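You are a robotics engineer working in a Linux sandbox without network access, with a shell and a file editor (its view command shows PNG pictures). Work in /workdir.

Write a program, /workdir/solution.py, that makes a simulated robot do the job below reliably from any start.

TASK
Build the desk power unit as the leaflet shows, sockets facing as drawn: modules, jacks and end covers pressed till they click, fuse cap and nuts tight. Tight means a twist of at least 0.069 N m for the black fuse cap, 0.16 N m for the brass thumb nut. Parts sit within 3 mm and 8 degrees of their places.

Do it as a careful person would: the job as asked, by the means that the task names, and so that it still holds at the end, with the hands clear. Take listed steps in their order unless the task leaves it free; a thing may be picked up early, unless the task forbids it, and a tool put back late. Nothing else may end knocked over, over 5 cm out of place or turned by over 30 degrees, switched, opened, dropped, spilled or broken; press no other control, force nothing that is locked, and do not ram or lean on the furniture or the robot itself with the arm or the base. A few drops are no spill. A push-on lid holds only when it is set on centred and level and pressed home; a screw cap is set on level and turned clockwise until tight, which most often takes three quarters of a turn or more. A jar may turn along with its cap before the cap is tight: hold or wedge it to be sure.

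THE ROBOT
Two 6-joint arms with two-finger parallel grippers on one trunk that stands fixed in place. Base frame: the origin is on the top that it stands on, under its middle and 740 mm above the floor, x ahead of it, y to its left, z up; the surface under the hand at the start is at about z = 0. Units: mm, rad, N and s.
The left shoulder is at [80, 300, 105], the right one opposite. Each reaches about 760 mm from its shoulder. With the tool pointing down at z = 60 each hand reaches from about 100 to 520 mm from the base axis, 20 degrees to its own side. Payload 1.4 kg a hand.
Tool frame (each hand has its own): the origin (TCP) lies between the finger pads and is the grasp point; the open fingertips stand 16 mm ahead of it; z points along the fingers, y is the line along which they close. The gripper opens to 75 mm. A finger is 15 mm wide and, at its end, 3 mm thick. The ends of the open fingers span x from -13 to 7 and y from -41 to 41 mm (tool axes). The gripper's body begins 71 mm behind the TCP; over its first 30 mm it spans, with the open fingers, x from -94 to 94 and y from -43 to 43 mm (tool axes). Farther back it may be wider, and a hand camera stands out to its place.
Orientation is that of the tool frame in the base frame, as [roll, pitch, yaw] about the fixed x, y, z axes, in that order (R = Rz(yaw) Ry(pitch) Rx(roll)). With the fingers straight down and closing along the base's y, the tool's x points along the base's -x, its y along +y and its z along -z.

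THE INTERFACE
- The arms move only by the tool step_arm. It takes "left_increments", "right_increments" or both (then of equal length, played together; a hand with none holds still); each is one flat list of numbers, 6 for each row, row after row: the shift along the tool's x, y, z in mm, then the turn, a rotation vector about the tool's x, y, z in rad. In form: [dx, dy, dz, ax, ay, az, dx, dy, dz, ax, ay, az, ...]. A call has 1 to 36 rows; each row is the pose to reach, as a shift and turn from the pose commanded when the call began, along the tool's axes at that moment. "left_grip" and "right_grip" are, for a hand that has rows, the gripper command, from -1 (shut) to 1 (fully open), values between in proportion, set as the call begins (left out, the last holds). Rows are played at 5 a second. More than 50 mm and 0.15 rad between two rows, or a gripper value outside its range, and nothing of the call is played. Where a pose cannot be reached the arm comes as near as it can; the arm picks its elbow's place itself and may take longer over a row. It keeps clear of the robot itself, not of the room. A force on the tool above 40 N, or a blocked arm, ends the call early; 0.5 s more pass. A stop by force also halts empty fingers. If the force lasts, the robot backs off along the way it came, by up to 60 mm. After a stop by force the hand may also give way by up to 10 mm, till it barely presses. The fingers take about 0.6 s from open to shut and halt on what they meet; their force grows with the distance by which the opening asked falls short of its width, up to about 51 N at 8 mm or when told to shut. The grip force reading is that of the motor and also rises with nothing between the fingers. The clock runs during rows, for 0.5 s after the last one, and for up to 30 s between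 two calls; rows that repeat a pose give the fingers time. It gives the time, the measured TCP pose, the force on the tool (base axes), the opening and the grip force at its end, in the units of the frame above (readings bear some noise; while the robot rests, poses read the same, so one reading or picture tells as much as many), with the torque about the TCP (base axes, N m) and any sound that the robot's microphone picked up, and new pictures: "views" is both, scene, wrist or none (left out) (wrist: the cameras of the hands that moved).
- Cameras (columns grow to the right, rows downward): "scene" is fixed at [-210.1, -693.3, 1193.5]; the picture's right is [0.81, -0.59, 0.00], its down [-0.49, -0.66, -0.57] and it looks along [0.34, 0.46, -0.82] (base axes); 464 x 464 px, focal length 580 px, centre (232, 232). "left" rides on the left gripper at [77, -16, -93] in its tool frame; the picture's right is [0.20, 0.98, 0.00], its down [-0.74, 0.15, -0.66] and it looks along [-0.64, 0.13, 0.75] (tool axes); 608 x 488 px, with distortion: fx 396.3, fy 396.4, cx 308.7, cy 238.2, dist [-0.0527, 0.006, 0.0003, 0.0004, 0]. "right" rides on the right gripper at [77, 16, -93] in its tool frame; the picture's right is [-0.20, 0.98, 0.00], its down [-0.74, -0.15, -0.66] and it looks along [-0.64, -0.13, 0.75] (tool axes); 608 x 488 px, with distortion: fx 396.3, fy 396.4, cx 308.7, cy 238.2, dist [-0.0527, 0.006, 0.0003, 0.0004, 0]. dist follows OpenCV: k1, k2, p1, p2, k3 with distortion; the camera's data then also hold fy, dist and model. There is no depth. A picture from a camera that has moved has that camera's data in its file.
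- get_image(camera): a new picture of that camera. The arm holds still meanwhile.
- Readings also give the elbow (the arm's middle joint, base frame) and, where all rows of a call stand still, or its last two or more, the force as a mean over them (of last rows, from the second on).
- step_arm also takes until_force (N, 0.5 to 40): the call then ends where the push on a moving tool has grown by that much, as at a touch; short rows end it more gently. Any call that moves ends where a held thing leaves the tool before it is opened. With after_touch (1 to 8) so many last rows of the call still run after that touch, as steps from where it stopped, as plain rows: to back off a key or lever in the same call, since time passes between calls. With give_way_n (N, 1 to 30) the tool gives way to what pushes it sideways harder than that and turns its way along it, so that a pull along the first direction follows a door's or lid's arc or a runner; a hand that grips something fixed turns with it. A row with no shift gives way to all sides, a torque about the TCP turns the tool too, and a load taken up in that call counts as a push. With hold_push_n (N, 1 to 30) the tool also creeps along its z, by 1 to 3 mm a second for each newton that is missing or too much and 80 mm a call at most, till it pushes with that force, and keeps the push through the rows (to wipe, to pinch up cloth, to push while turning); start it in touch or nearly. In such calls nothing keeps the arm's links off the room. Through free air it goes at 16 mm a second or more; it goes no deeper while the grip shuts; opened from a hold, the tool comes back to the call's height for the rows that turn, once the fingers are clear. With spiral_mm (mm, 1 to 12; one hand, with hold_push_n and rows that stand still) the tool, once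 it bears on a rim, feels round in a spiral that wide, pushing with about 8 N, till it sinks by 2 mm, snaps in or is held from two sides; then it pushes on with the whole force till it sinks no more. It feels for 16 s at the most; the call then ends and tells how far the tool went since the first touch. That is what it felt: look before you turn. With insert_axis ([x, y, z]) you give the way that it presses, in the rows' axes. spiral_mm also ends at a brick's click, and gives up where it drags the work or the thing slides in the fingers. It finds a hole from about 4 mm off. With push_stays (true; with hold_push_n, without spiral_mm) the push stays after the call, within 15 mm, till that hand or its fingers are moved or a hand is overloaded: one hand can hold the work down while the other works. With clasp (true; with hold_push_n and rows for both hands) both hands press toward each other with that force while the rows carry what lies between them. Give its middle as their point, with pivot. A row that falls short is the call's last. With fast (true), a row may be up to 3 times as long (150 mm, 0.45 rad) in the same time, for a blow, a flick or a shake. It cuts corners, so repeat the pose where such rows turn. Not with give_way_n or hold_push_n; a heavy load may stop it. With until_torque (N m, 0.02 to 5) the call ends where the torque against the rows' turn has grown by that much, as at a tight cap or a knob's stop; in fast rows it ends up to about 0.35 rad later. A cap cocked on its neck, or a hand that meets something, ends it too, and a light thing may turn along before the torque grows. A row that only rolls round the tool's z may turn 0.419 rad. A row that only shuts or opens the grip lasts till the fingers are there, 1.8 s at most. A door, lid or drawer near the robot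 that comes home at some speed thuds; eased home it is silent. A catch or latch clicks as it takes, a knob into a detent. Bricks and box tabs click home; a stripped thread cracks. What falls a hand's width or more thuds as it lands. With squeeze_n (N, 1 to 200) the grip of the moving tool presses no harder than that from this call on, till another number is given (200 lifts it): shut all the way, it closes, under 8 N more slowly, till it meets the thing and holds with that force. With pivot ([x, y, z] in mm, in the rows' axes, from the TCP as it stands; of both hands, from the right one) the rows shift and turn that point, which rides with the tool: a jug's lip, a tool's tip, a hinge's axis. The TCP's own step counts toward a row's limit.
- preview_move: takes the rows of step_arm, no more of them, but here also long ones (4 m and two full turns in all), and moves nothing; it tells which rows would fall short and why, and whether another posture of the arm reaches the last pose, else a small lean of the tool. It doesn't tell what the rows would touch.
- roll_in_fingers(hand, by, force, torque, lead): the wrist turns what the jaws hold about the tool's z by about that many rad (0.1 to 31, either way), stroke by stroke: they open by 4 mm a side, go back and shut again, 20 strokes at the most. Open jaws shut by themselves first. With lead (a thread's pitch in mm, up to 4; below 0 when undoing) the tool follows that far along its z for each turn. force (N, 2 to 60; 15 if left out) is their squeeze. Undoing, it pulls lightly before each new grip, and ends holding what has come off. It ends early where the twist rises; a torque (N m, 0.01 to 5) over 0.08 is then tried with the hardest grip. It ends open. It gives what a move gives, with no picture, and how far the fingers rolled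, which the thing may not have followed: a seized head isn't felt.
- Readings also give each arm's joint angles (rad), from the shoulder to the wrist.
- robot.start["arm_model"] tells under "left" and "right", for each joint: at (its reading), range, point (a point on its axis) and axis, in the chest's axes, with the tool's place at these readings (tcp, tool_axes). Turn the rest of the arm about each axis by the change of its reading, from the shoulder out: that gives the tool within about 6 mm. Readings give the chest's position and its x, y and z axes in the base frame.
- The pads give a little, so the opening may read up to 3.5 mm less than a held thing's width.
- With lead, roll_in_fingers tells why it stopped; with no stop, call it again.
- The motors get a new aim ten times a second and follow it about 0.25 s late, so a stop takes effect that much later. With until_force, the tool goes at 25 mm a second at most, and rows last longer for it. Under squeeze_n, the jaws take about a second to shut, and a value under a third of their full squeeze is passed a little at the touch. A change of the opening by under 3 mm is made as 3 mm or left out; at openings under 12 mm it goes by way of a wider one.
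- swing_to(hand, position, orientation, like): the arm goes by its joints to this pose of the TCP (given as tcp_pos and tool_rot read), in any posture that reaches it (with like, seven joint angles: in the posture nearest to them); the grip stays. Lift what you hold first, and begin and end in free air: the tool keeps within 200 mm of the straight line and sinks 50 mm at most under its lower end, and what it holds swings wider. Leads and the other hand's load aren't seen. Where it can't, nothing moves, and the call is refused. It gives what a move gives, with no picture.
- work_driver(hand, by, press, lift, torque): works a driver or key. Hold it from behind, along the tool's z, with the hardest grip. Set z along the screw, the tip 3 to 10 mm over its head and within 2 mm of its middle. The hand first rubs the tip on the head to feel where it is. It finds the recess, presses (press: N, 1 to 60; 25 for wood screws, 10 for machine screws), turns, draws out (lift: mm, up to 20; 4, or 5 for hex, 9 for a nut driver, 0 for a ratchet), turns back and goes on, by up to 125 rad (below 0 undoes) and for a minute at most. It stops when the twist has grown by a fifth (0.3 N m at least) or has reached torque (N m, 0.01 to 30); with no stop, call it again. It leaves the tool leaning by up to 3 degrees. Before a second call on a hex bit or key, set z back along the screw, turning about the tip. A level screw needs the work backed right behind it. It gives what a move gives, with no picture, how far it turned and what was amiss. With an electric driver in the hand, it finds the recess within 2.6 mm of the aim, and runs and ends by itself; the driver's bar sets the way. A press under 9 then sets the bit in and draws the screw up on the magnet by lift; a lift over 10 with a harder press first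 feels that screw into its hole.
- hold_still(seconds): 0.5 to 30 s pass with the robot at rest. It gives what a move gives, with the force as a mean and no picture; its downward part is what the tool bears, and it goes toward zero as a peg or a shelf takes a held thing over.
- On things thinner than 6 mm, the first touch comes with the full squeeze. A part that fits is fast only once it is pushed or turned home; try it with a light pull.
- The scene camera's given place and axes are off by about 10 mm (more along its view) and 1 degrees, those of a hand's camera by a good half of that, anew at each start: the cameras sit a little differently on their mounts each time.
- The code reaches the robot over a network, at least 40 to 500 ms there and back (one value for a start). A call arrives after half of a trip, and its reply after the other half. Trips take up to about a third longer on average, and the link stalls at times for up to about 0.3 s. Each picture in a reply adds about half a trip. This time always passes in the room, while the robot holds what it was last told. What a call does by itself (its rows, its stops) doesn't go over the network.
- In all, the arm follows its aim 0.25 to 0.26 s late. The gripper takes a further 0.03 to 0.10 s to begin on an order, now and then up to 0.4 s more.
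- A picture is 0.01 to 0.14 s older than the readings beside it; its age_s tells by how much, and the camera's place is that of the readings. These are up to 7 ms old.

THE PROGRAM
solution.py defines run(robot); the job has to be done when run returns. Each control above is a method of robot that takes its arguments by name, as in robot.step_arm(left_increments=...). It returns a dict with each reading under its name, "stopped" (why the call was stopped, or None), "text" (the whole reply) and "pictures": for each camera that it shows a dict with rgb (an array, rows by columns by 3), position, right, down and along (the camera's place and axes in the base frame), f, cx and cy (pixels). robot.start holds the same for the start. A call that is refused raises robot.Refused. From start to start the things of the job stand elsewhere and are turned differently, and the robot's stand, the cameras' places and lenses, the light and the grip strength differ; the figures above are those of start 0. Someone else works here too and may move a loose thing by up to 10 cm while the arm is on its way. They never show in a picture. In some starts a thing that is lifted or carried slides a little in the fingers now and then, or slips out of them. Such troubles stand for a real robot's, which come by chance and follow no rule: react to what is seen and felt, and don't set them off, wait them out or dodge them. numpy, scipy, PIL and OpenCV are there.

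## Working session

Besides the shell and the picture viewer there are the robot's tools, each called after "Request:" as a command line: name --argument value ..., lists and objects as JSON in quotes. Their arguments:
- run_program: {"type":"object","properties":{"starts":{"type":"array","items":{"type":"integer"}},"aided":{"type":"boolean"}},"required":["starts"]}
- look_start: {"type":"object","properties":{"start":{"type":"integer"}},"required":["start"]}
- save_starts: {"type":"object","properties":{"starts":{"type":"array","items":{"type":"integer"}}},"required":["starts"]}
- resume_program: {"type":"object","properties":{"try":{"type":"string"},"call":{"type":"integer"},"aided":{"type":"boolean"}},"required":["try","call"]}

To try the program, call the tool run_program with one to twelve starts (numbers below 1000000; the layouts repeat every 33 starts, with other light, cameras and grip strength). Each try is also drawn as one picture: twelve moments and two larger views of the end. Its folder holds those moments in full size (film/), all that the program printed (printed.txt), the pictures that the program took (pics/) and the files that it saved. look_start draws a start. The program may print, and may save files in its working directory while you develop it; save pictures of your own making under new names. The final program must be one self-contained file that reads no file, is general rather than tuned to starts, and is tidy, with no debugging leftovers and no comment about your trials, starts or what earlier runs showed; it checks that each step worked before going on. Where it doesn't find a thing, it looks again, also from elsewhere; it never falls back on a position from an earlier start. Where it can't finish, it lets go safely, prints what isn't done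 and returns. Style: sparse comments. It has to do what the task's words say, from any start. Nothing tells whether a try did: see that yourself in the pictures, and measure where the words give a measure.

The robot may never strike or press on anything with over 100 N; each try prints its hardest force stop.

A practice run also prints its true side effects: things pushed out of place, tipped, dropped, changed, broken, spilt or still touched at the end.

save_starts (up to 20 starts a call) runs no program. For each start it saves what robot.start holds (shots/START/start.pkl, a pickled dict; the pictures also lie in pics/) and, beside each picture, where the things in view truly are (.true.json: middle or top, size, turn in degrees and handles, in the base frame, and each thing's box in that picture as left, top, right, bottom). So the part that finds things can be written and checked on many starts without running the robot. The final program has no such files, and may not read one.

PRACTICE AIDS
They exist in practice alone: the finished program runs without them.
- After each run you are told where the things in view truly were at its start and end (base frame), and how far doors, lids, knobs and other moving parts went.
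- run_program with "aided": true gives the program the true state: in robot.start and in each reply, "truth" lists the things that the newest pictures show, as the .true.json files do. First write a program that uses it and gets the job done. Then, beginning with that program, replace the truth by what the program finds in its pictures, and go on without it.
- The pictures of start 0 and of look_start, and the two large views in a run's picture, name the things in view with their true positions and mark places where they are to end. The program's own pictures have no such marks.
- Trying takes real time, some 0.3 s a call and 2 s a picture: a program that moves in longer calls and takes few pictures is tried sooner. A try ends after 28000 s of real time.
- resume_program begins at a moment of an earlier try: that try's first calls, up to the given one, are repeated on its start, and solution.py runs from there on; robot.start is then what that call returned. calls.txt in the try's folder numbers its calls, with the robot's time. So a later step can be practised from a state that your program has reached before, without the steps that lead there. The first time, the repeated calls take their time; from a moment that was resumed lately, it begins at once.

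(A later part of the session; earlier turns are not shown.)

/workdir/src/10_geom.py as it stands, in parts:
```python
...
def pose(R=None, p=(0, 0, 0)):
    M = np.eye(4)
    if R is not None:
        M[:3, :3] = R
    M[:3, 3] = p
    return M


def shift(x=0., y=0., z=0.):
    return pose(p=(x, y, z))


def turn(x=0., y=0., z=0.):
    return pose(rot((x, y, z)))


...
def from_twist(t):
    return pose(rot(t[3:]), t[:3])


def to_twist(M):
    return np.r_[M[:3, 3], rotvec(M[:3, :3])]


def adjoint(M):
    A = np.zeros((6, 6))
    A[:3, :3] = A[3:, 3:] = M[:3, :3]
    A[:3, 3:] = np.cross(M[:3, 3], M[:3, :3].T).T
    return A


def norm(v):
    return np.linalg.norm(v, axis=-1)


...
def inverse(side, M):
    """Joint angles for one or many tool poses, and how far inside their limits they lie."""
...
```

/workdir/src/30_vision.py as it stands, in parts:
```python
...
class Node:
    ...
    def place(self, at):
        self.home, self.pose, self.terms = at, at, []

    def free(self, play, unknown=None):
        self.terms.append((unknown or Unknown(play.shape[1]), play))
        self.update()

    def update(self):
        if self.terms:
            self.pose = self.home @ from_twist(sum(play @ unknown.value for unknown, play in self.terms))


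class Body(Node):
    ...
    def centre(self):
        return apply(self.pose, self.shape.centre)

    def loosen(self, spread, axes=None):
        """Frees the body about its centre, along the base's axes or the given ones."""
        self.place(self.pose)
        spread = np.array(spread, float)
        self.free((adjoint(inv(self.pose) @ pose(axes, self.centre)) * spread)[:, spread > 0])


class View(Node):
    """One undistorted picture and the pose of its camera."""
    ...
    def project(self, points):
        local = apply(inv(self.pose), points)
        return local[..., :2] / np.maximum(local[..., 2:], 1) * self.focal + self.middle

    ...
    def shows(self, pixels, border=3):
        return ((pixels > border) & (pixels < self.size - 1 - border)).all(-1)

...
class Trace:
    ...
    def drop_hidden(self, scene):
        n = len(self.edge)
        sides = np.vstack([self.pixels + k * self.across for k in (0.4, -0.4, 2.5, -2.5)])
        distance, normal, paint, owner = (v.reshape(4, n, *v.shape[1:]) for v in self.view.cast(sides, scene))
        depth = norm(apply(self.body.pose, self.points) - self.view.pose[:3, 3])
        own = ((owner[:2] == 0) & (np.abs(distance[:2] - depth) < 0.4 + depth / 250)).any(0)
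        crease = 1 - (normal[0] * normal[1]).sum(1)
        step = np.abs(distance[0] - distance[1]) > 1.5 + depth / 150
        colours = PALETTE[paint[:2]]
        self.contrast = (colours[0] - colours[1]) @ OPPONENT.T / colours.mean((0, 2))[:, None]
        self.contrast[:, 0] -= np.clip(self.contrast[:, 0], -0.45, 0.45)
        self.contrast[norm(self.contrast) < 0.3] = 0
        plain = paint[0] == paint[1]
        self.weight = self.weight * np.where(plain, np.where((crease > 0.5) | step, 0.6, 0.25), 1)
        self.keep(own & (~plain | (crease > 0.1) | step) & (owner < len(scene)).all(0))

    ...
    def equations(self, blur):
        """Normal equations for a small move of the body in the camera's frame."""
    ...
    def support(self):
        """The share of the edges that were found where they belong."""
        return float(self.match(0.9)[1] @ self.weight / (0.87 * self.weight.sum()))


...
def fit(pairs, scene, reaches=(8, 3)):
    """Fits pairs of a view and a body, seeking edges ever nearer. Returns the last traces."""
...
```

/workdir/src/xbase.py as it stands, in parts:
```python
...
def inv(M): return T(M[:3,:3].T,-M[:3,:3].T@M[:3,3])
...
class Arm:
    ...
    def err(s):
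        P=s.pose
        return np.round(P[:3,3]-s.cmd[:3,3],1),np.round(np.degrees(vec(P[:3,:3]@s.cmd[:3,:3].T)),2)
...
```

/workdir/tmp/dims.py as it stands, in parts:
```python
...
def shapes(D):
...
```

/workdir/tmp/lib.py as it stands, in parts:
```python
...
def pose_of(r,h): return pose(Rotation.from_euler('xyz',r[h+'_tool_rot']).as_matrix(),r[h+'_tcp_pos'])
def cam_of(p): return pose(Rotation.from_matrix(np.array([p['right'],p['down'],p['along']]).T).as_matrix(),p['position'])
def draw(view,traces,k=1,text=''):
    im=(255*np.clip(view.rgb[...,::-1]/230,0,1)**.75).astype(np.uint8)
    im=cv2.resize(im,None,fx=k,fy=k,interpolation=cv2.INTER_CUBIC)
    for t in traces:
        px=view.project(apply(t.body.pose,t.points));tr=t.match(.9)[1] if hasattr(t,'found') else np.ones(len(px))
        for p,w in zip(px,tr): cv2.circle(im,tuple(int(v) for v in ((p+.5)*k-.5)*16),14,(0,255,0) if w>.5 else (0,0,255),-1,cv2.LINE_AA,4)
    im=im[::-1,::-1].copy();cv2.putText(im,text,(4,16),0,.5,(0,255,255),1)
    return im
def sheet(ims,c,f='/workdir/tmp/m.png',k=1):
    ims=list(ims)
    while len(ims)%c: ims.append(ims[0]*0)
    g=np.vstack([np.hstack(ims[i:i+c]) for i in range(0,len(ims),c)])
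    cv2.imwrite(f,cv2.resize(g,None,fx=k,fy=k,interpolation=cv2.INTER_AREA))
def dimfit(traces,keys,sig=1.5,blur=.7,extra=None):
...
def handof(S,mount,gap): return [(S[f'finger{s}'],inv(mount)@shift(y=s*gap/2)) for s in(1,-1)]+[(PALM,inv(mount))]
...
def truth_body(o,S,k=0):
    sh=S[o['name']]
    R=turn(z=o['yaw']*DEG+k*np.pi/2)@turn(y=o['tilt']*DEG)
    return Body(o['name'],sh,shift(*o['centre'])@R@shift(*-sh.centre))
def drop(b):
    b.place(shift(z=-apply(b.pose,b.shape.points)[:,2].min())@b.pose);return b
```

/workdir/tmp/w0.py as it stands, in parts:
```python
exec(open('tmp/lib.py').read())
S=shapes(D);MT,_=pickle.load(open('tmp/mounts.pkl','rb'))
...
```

View /workdir/tmp/m.png

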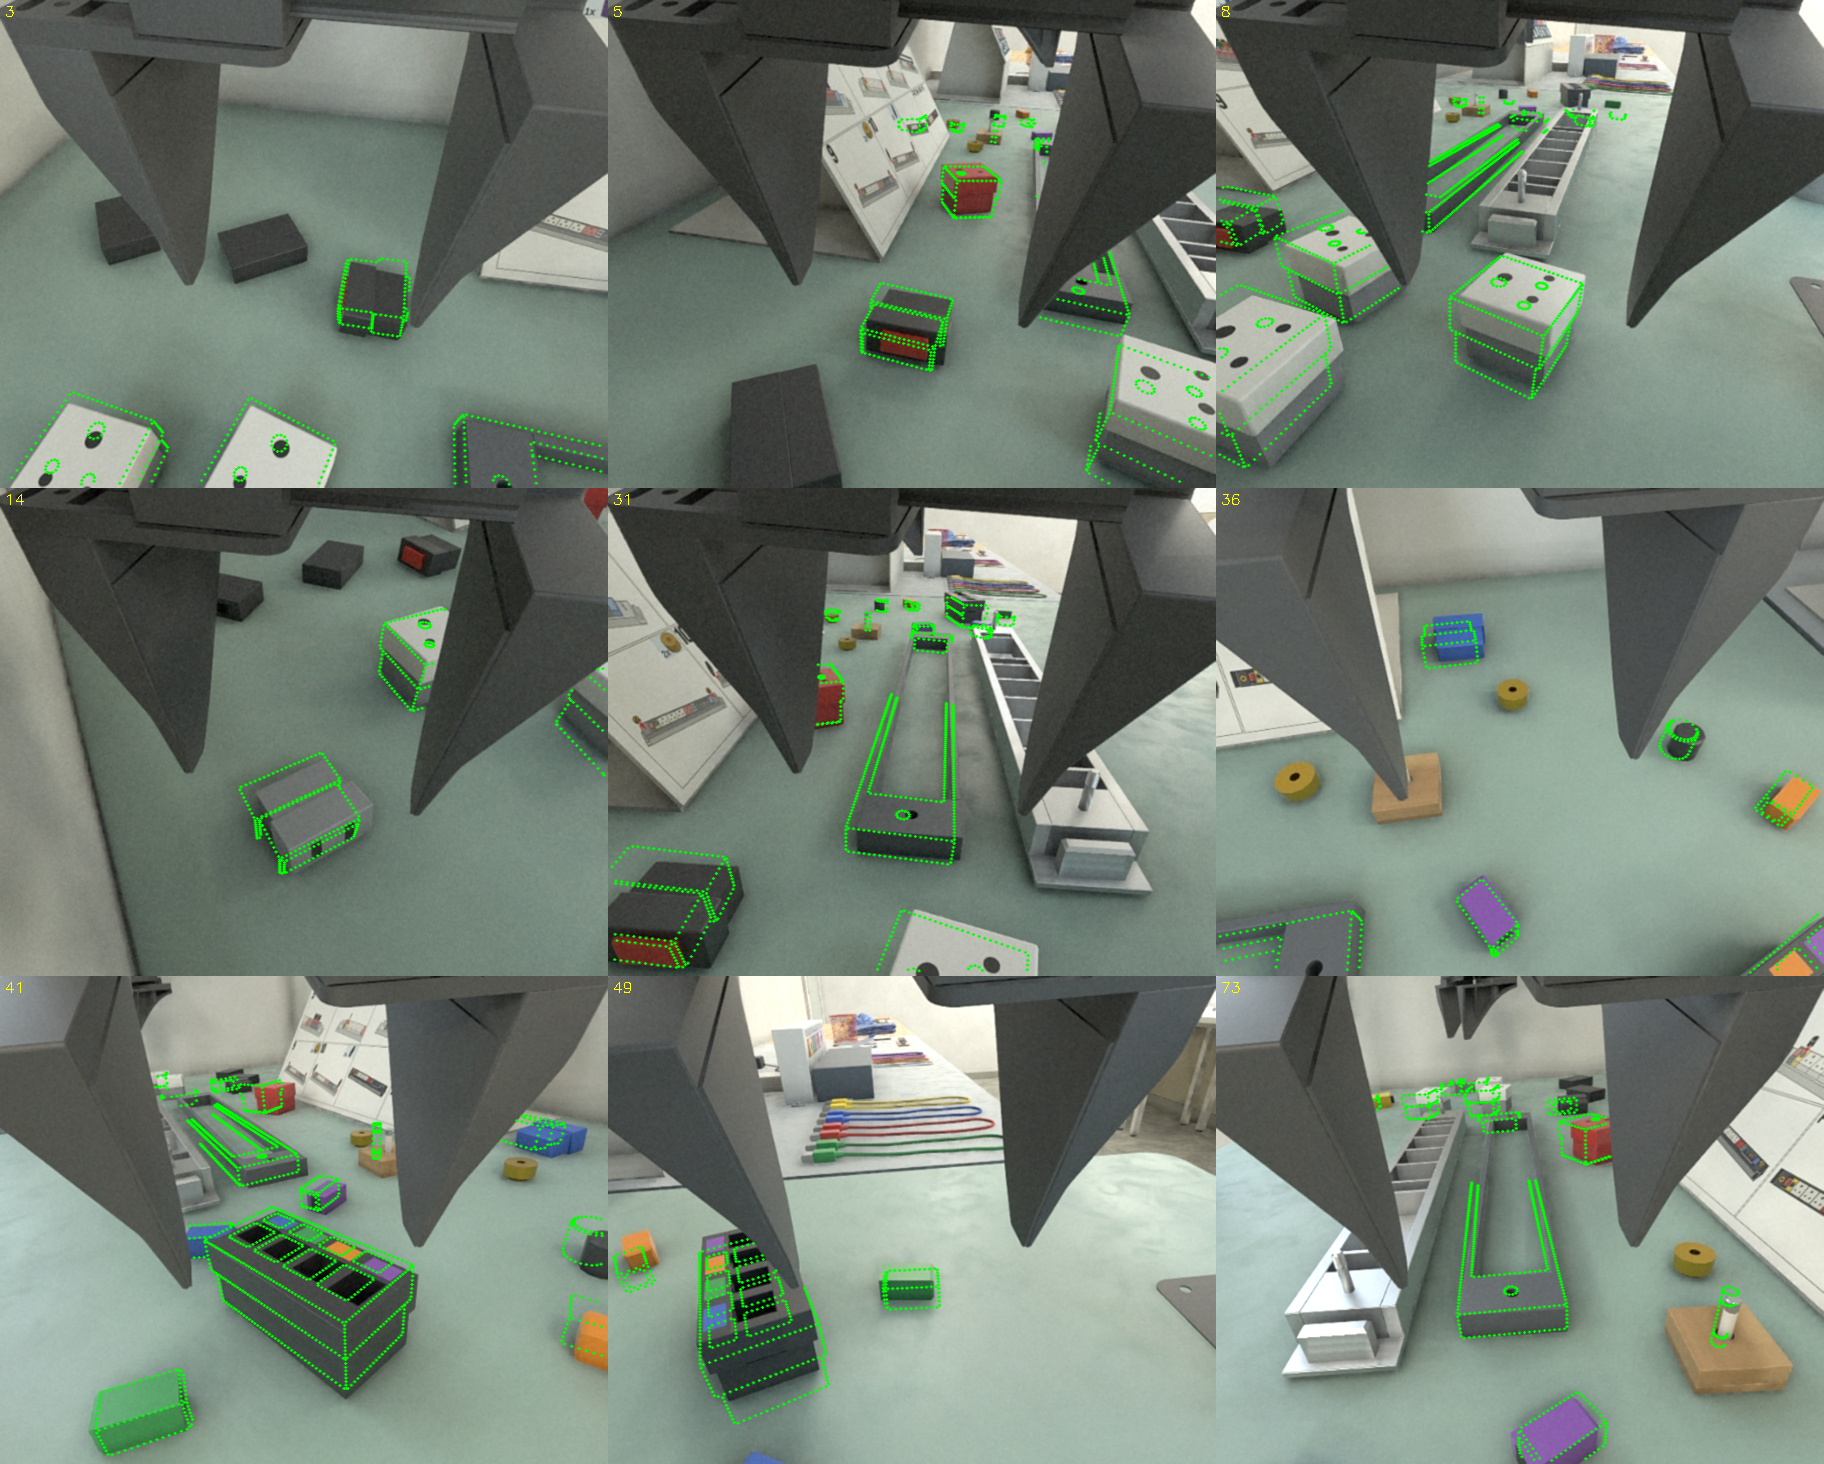

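```bash
cd /workdir && python3 - <<'E'
s=open('src/30_vision.py').read()
s=s.replace("for k in (0.4, -0.4, 2.5, -2.5)])","for k in (0.5, -0.5, 0, 2.5, -2.5)])").replace("v.reshape(4, n,","v.reshape(5, n,")
s=s.replace("own = ((owner[:2] == 0) & (np.abs(distance[:2] - depth) < 0.4 + depth / 250)).any(0)","own = (owner[:2] == 0).any(0) & (distance[2] > depth - 0.3)")
open('src/30_vision.py','w').write(s)
s=open('tmp/lib.py').read()
s=s.replace("k*np.pi/2)@turn(y=o['tilt']*DEG)","k*np.pi)@turn(y=o['tilt']*DEG)")
open('tmp/lib.py','w').write(s)
E
cat > tmp/w1.py <<'E'
exec(open('tmp/lib.py').read())
S=shapes(D);MT,_=pickle.load(open('tmp/mounts.pkl','rb'))
def load(run):
    L=pickle.load(open(f'runs/{run}/log.pkl','rb'));V=[];B={}
    for i,e in enumerate(L):
        r=e['r']
        for o in r.get('truth',[]):
            B.setdefault((o['name'],*o['centre']),[o,i,i])[2]=i
        if e['tag']=='start' or not r['pictures'] or e['tag'] in('grip0','grip35'): continue
        h=e['h'];p=r['pictures'][h]
        v=View(p,cam_of(p)@from_twist(MT[run,h]));v.rgb=np.uint8(np.clip(v.rgb+.5,0,255));v.tool=pose_of(r,h);v.mount=inv(v.tool)@v.pose;v.hand=handof(S,v.mount,r[h+'_finger_gap'])
        v.h=h;v.i=i;v.run=run;v.tag=e['tag'];v.q=inverse(h,v.tool)[0];v.prev=inverse(h,pose_of(L[i-1]['r'],h))[0]
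        v.free(adjoint(inv(v.mount))*np.array([3,3,3,.04,.04,.04]));V.append(v)
    out=[]
    for (n,*c),(o,i0,i1) in B.items():
        if any(k[0]==n and k[1:]!=tuple(c) and ('white' not in n or norm(np.array(k[1:])-c)<60) for k in B): continue
        b=truth_body(o,S);b.o=o;out.append(b)
    return V,out
_s=View.sample
View.sample=lambda s,p,image=None:_s(s,p,np.float32(s.rgb))
def pairs(v,B,far=330): return [(v,b) for b in B if norm(b.centre-v.pose[:3,3])<far+b.shape.radius and (b.shape.radius>100 or v.shows(v.project(b.centre),-30))]
if __name__=='__main__':
  OUT={}
  for run in('007_start0','007_start11','007_start17'):
    V,B=load(run)
    for v in V: fit(pairs(v,B,450),B,(30,16,8,4))
    for b in B:
        if b.o['tilt']:
            sc=[]
            for k in(0,1):
                b.place(truth_body(b.o,S,k).pose);drop(b);b.loosen([1,1,0,0,0,.02])
                keep=[(v,v.terms) for v in V]
                for v in V:v.terms=[]
                T=fit([p for v in V for p in pairs(v,[b],250)],B,(4,3));sc.append(np.mean([t.support() for t in T]) if T else 0)
                for v,t in keep:v.terms=t
            b.place(truth_body(b.o,S,int(np.argmax(sc))).pose);print(b.kind,np.array(sc))
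        if 'fuse'!=b.kind[-4:]:drop(b)
    fr=[b for b in B if 'frame' in b.kind][0];yaw=(fr.o['yaw']%180-180)*DEG
    HV=[v for v in V if v.tag=='frame']
    keep=[(v,v.terms) for v in V]
    for v in V:v.terms=[]
    best=[]
    for dx in range(-150,-60,12):
      for dy in range(-30,31,15):
        hb=Body('housing',S['housing'],shift(fr.centre[0]+dx,fr.centre[1]+dy,0)@turn(z=yaw));hb.loosen([10,10,0,0,0,.05])
        T=fit([(v,hb) for v in HV],[],(24,10,4));best.append((np.mean([t.support() for t in T]),hb))
    for v,t in keep:v.terms=t
    s,hb=max(best,key=lambda x:x[0]);print('housing',s,to_twist(hb.pose));hb.o=None;B.append(hb)
    OUT[run]=([(b.kind,b.pose,b.o) for b in B],{v.i:v.pose for v in V})
  pickle.dump(OUT,open('tmp/w1.pkl','wb'))
E
time python3 tmp/w1.py
```

```text
black switch module [0.53 0.64]
grey charger module [0.58 0.62]
blue number module [0.31 0.41]
blue data jack [0.75 0.77]
green data jack [0.74 0.79]
orange data jack [0.76 0.8 ]
purple data jack [0.76 0.82]
yellow fuse module [0 0]
housing 0.647262812160817 [283.71  -4.91   0.     0.     0.    -1.57]
black switch module [0.47 0.59]
grey charger module [0.41 0.68]
blue number module [0.46 0.65]
blue data jack [0.81 0.92]
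green data jack [0.75 0.87]
orange data jack [0.84 0.87]
purple data jack [0.72 0.86]
housing 0.5545057676414733 [283.69 147.85   0.     0.     0.    -1.56]
black switch module [0.48 0.78]
blue number module [0.45 0.67]
blue data jack [0.49 0.5 ]
green data jack [0.59 0.8 ]
orange data jack [0.76 0.79]
purple data jack [0.73 0.71]
housing 0.48579828611820725 [277.36  44.8    0.     0.     0.    -1.54]
real	0m35.463s
user	0m52.837s
sys	0m1.494s
```

```bash
cd /workdir && cat > tmp/w2.py <<'E'
__name__='x'
exec(open('tmp/w1.py').read())
import os
src='tmp/w2.pkl' if os.path.exists('tmp/w2.pkl') else 'tmp/w1.pkl'
IN=pickle.load(open(src,'rb'));W={}
if 'D' in IN: D.update(IN.pop('D'))
D.update(eval(sys.argv[2]) if len(sys.argv)>2 else {});S=shapes(D)
for run,(bs,vp) in IN.items():
    V,_=load(run);B=[]
    for kind,P,o in bs:
        b=Body(kind,S[kind],P);b.o=o;B.append(b)
        if kind=='cartridge fuse' and not any(k=='block' for k,_,_ in bs):
            k=Body('block',S['block'],shift(z=-5)@P);k.o=None;B.append(k)
    for b in B: b.loosen([.5,.5,.3 if b.o['tilt'] else .02,*([.02,.02] if b.o['tilt']==85 else [0,0]),.006] if b.o else [5,5,0,0,0,.03])
    for v in V:
        u,pl=v.terms[0];u.value=np.linalg.solve(pl,to_twist(inv(v.home)@vp[v.i]));v.update()
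    W[run]=V,B
def go(reaches):
    A=[]
    for V,B in W.values():
        A+=fit([p for v in V for p in pairs(v,B,260)],B,reaches)
    return A
keys=[k for k in D if k[:2]!='f_' and k not in('hy','sl_x','sl_y')]
if src=='tmp/w1.pkl':
    for V,B in W.values():
        for v in V:
            if v.tag=='house':v.terms[0][0].value*=0;v.update()
    go((24,12))
for i,r in enumerate(eval(sys.argv[1])):
    A=go((r,))
    good={v:np.average([t.support() for t in A if t.view is v],weights=[len(t.edge) for t in A if t.view is v]) for v in {t.view for t in A}}
    thr=np.quantile(list(good.values()),.25)
    S,sd=dimfit([t for t in A if good[t.view]>thr],keys,blur=max(r/5,.7));print(r,np.quantile(list(good.values()),[0,.1,.25,.5,.9]))
print(', '.join(f'{k}={D[k]:.2f}'+('?' if s>.2 else '') for k,s in zip(keys,sd)))
OUT={run:([(b.kind,b.pose,b.o) for b in B],{v.i:v.pose for v in V}) for run,(V,B) in W.items()};OUT['D']=D
pickle.dump(OUT,open('tmp/w2.pkl','wb'))
pickle.dump([(v.run,v.h,v.i,v.q,v.prev,v.tool,v.pose@inv(v.mount),g,sum(t.equations(.7)[0] for t in A if t.view is v),v.mount) for v,g in good.items()],open('tmp/err.pkl','wb'))
A=go((3,))
sel=[('007_start11',61),('007_start11',46),('007_start0',62),('007_start0',8),('007_start11',43),('007_start11',5)]
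sheet([draw(v,[t for t in A if t.view is v],2)[330:900,290:920] for run,i in sel for v in W[run][0] if v.i==i],3)
E
export OMP_NUM_THREADS=1 OPENBLAS_NUM_THREADS=1; time python3 tmp/w2.py "[10,10,8,6,5,4,3]"
```

```text
10 [0.2  0.64 0.79 0.83 0.89]
10 [0.19 0.71 0.84 0.88 0.93]
8 [0.21 0.72 0.87 0.89 0.93]
6 [0.21 0.74 0.87 0.89 0.94]
5 [0.21 0.74 0.87 0.89 0.94]
4 [0.2  0.74 0.87 0.9  0.94]
3 [0.2  0.73 0.87 0.89 0.94]
head=22.20, h=39.82, wide=21.90, narrow=10.63, long=44.58, inx=1.33, iny=2.20, ch=1.83, e_y=11.20, e_r=3.67, p_x=9.55, p_y=-7.93, p_r=2.64, rk_x=5.88, rk_y=12.93, rk_h=43.13, nk_r=6.90, nk_i=3.61, nk_h=45.95, usb_x=6.51, usb_y=2.71, usb_at=9.09, port_p=21.07, port_y=-0.81, port_hx=7.72, port_hy=8.06, lab_y=15.61, lab_hx=7.59, lab_hy=4.59, j_x=7.28, j_y=8.33, j_h=31.11, j_ch=1.65, jp_x=6.12, jp_y=4.49, jp_at=0.01, cap_r=10.19, cap_h=19.41, cap_ch=1.38, nut_r=12.22, nut_h=13.86, nut_z=3.76, nut_i=3.24, cv_x=9.00?, cv_y=29.00?, cv_h=39.00?, fr_x=212.95, fr_y=28.96, fr_h=16.65, fr_ix=180.54, fr_iy=23.37, stud=197.46, fr_r=3.68, b_x=230.43, b_y=28.87, b_z=5.43, w_z=27.44, w_iy=21.01, w_x=212.97, w_ix=178.52, div=1.49, div_z=27.42, st_r=2.73, st_h=53.18, t_x=221.34, t_hx=3.68, t_hy=17.28, t_h=23.17, t_ch=1.11, bl_x=19.97, bl_h=15.36, bl_r=3.80?, fu_r=3.08, fu_h=31.29, fu_c=5.38
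real	1m3.179s
user	1m2.349s
sys	0m0.514s
```

View /workdir/tmp/m.png

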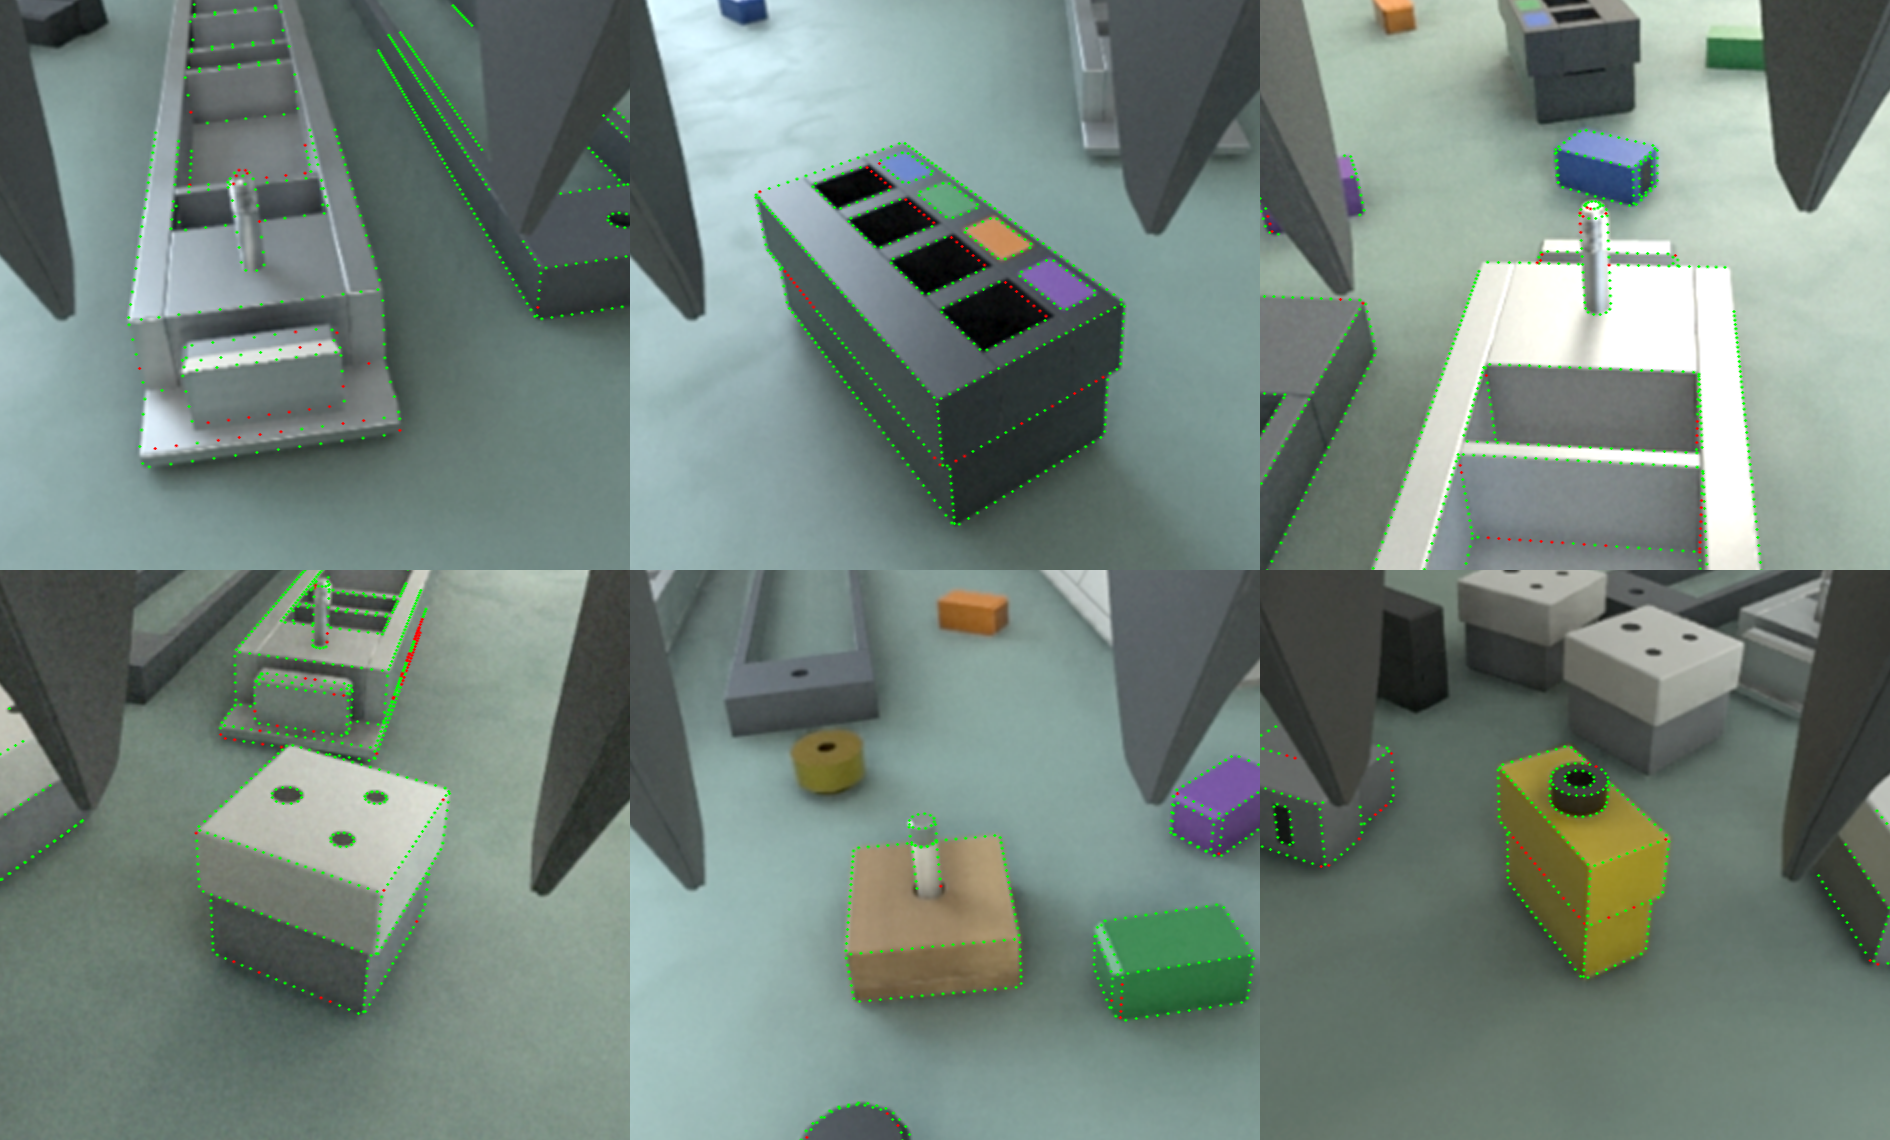

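```bash
cd /workdir && ls -la . src tmp | head -120
```

```text
.:
total 44
drwxr-xr-x  8 agent agent 4096 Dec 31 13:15 .
drwxr-xr-x 22 root  root  4096 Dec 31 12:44 ..
drwxr-xr-x  2 agent agent 4096 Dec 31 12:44 pics
drwxr-xr-x  9 agent agent 4096 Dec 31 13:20 runs
drwxr-xr-x 37 agent agent 4096 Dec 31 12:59 shots
-rw-r--r--  1 agent agent 7827 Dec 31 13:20 solution.py
drwxr-xr-x  2 agent agent 4096 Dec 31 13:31 src
drwxr-xr-x  3 agent agent 4096 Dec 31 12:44 start0
drwxr-xr-x  5 agent agent 4096 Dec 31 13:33 tmp

src:
total 48
drwxr-xr-x 2 agent agent  4096 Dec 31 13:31 .
drwxr-xr-x 8 agent agent  4096 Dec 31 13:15 ..
-rw-r--r-- 1 agent agent  4238 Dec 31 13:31 10_geom.py
-rw-r--r-- 1 agent agent  4228 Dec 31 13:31 20_shapes.py
-rw-r--r-- 1 agent agent 11305 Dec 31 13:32 30_vision.py
-rw-r--r-- 1 agent agent  2698 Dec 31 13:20 x1.py
-rw-r--r-- 1 agent agent  3746 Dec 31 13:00 xbase.py
-rw-r--r-- 1 agent agent  1383 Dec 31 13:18 xbase2.py

tmp:
total 24228
drwxr-xr-x 5 agent agent    4096 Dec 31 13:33 .
drwxr-xr-x 8 agent agent    4096 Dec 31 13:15 ..
-rw-r--r-- 1 agent agent     845 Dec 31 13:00 a.py
-rw-r--r-- 1 agent agent     443 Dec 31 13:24 crop.py
-rw-r--r-- 1 agent agent    4187 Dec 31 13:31 dims.py
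-rw-r--r-- 1 agent agent  189912 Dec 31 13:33 err.pkl
-rw-r--r-- 1 agent agent    1607 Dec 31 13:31 fing.py
-rw-r--r-- 1 agent agent    3335 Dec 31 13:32 lib.py
-rw-r--r-- 1 agent agent     316 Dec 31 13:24 ls.py
-rw-r--r-- 1 agent agent 2078182 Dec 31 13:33 m.png
-rw-r--r-- 1 agent agent 2785352 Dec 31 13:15 m2.png
-rw-r--r-- 1 agent agent     818 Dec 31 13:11 mos.py
-rw-r--r-- 1 agent agent 4088497 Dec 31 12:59 mos0.png
-rw-r--r-- 1 agent agent 4133778 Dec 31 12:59 mos1.png
-rw-r--r-- 1 agent agent 3570785 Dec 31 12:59 mos2.png
-rw-r--r-- 1 agent agent    8033 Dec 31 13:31 mounts.pkl
drwxr-xr-x 2 agent agent    4096 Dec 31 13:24 s0
drwxr-xr-x 2 agent agent    4096 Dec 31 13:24 s11
drwxr-xr-x 2 agent agent    4096 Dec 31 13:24 s17
-rw-r--r-- 1 agent agent 2077337 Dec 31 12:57 scene0.png
-rw-r--r-- 1 agent agent 1958951 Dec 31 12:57 scene1.png
-rw-r--r-- 1 agent agent 1790613 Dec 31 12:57 scene2.png
-rw-r--r-- 1 agent agent 1928507 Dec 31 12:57 scene3.png
-rw-r--r-- 1 agent agent    1926 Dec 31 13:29 v.py
-rw-r--r-- 1 agent agent     516 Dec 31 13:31 w0.py
-rw-r--r-- 1 agent agent   47034 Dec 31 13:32 w1.pkl
-rw-r--r-- 1 agent agent    2716 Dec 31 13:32 w1.py
-rw-r--r-- 1 agent agent   50039 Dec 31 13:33 w2.pkl
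-rw-r--r-- 1 agent agent    2170 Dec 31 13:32 w2.py
```

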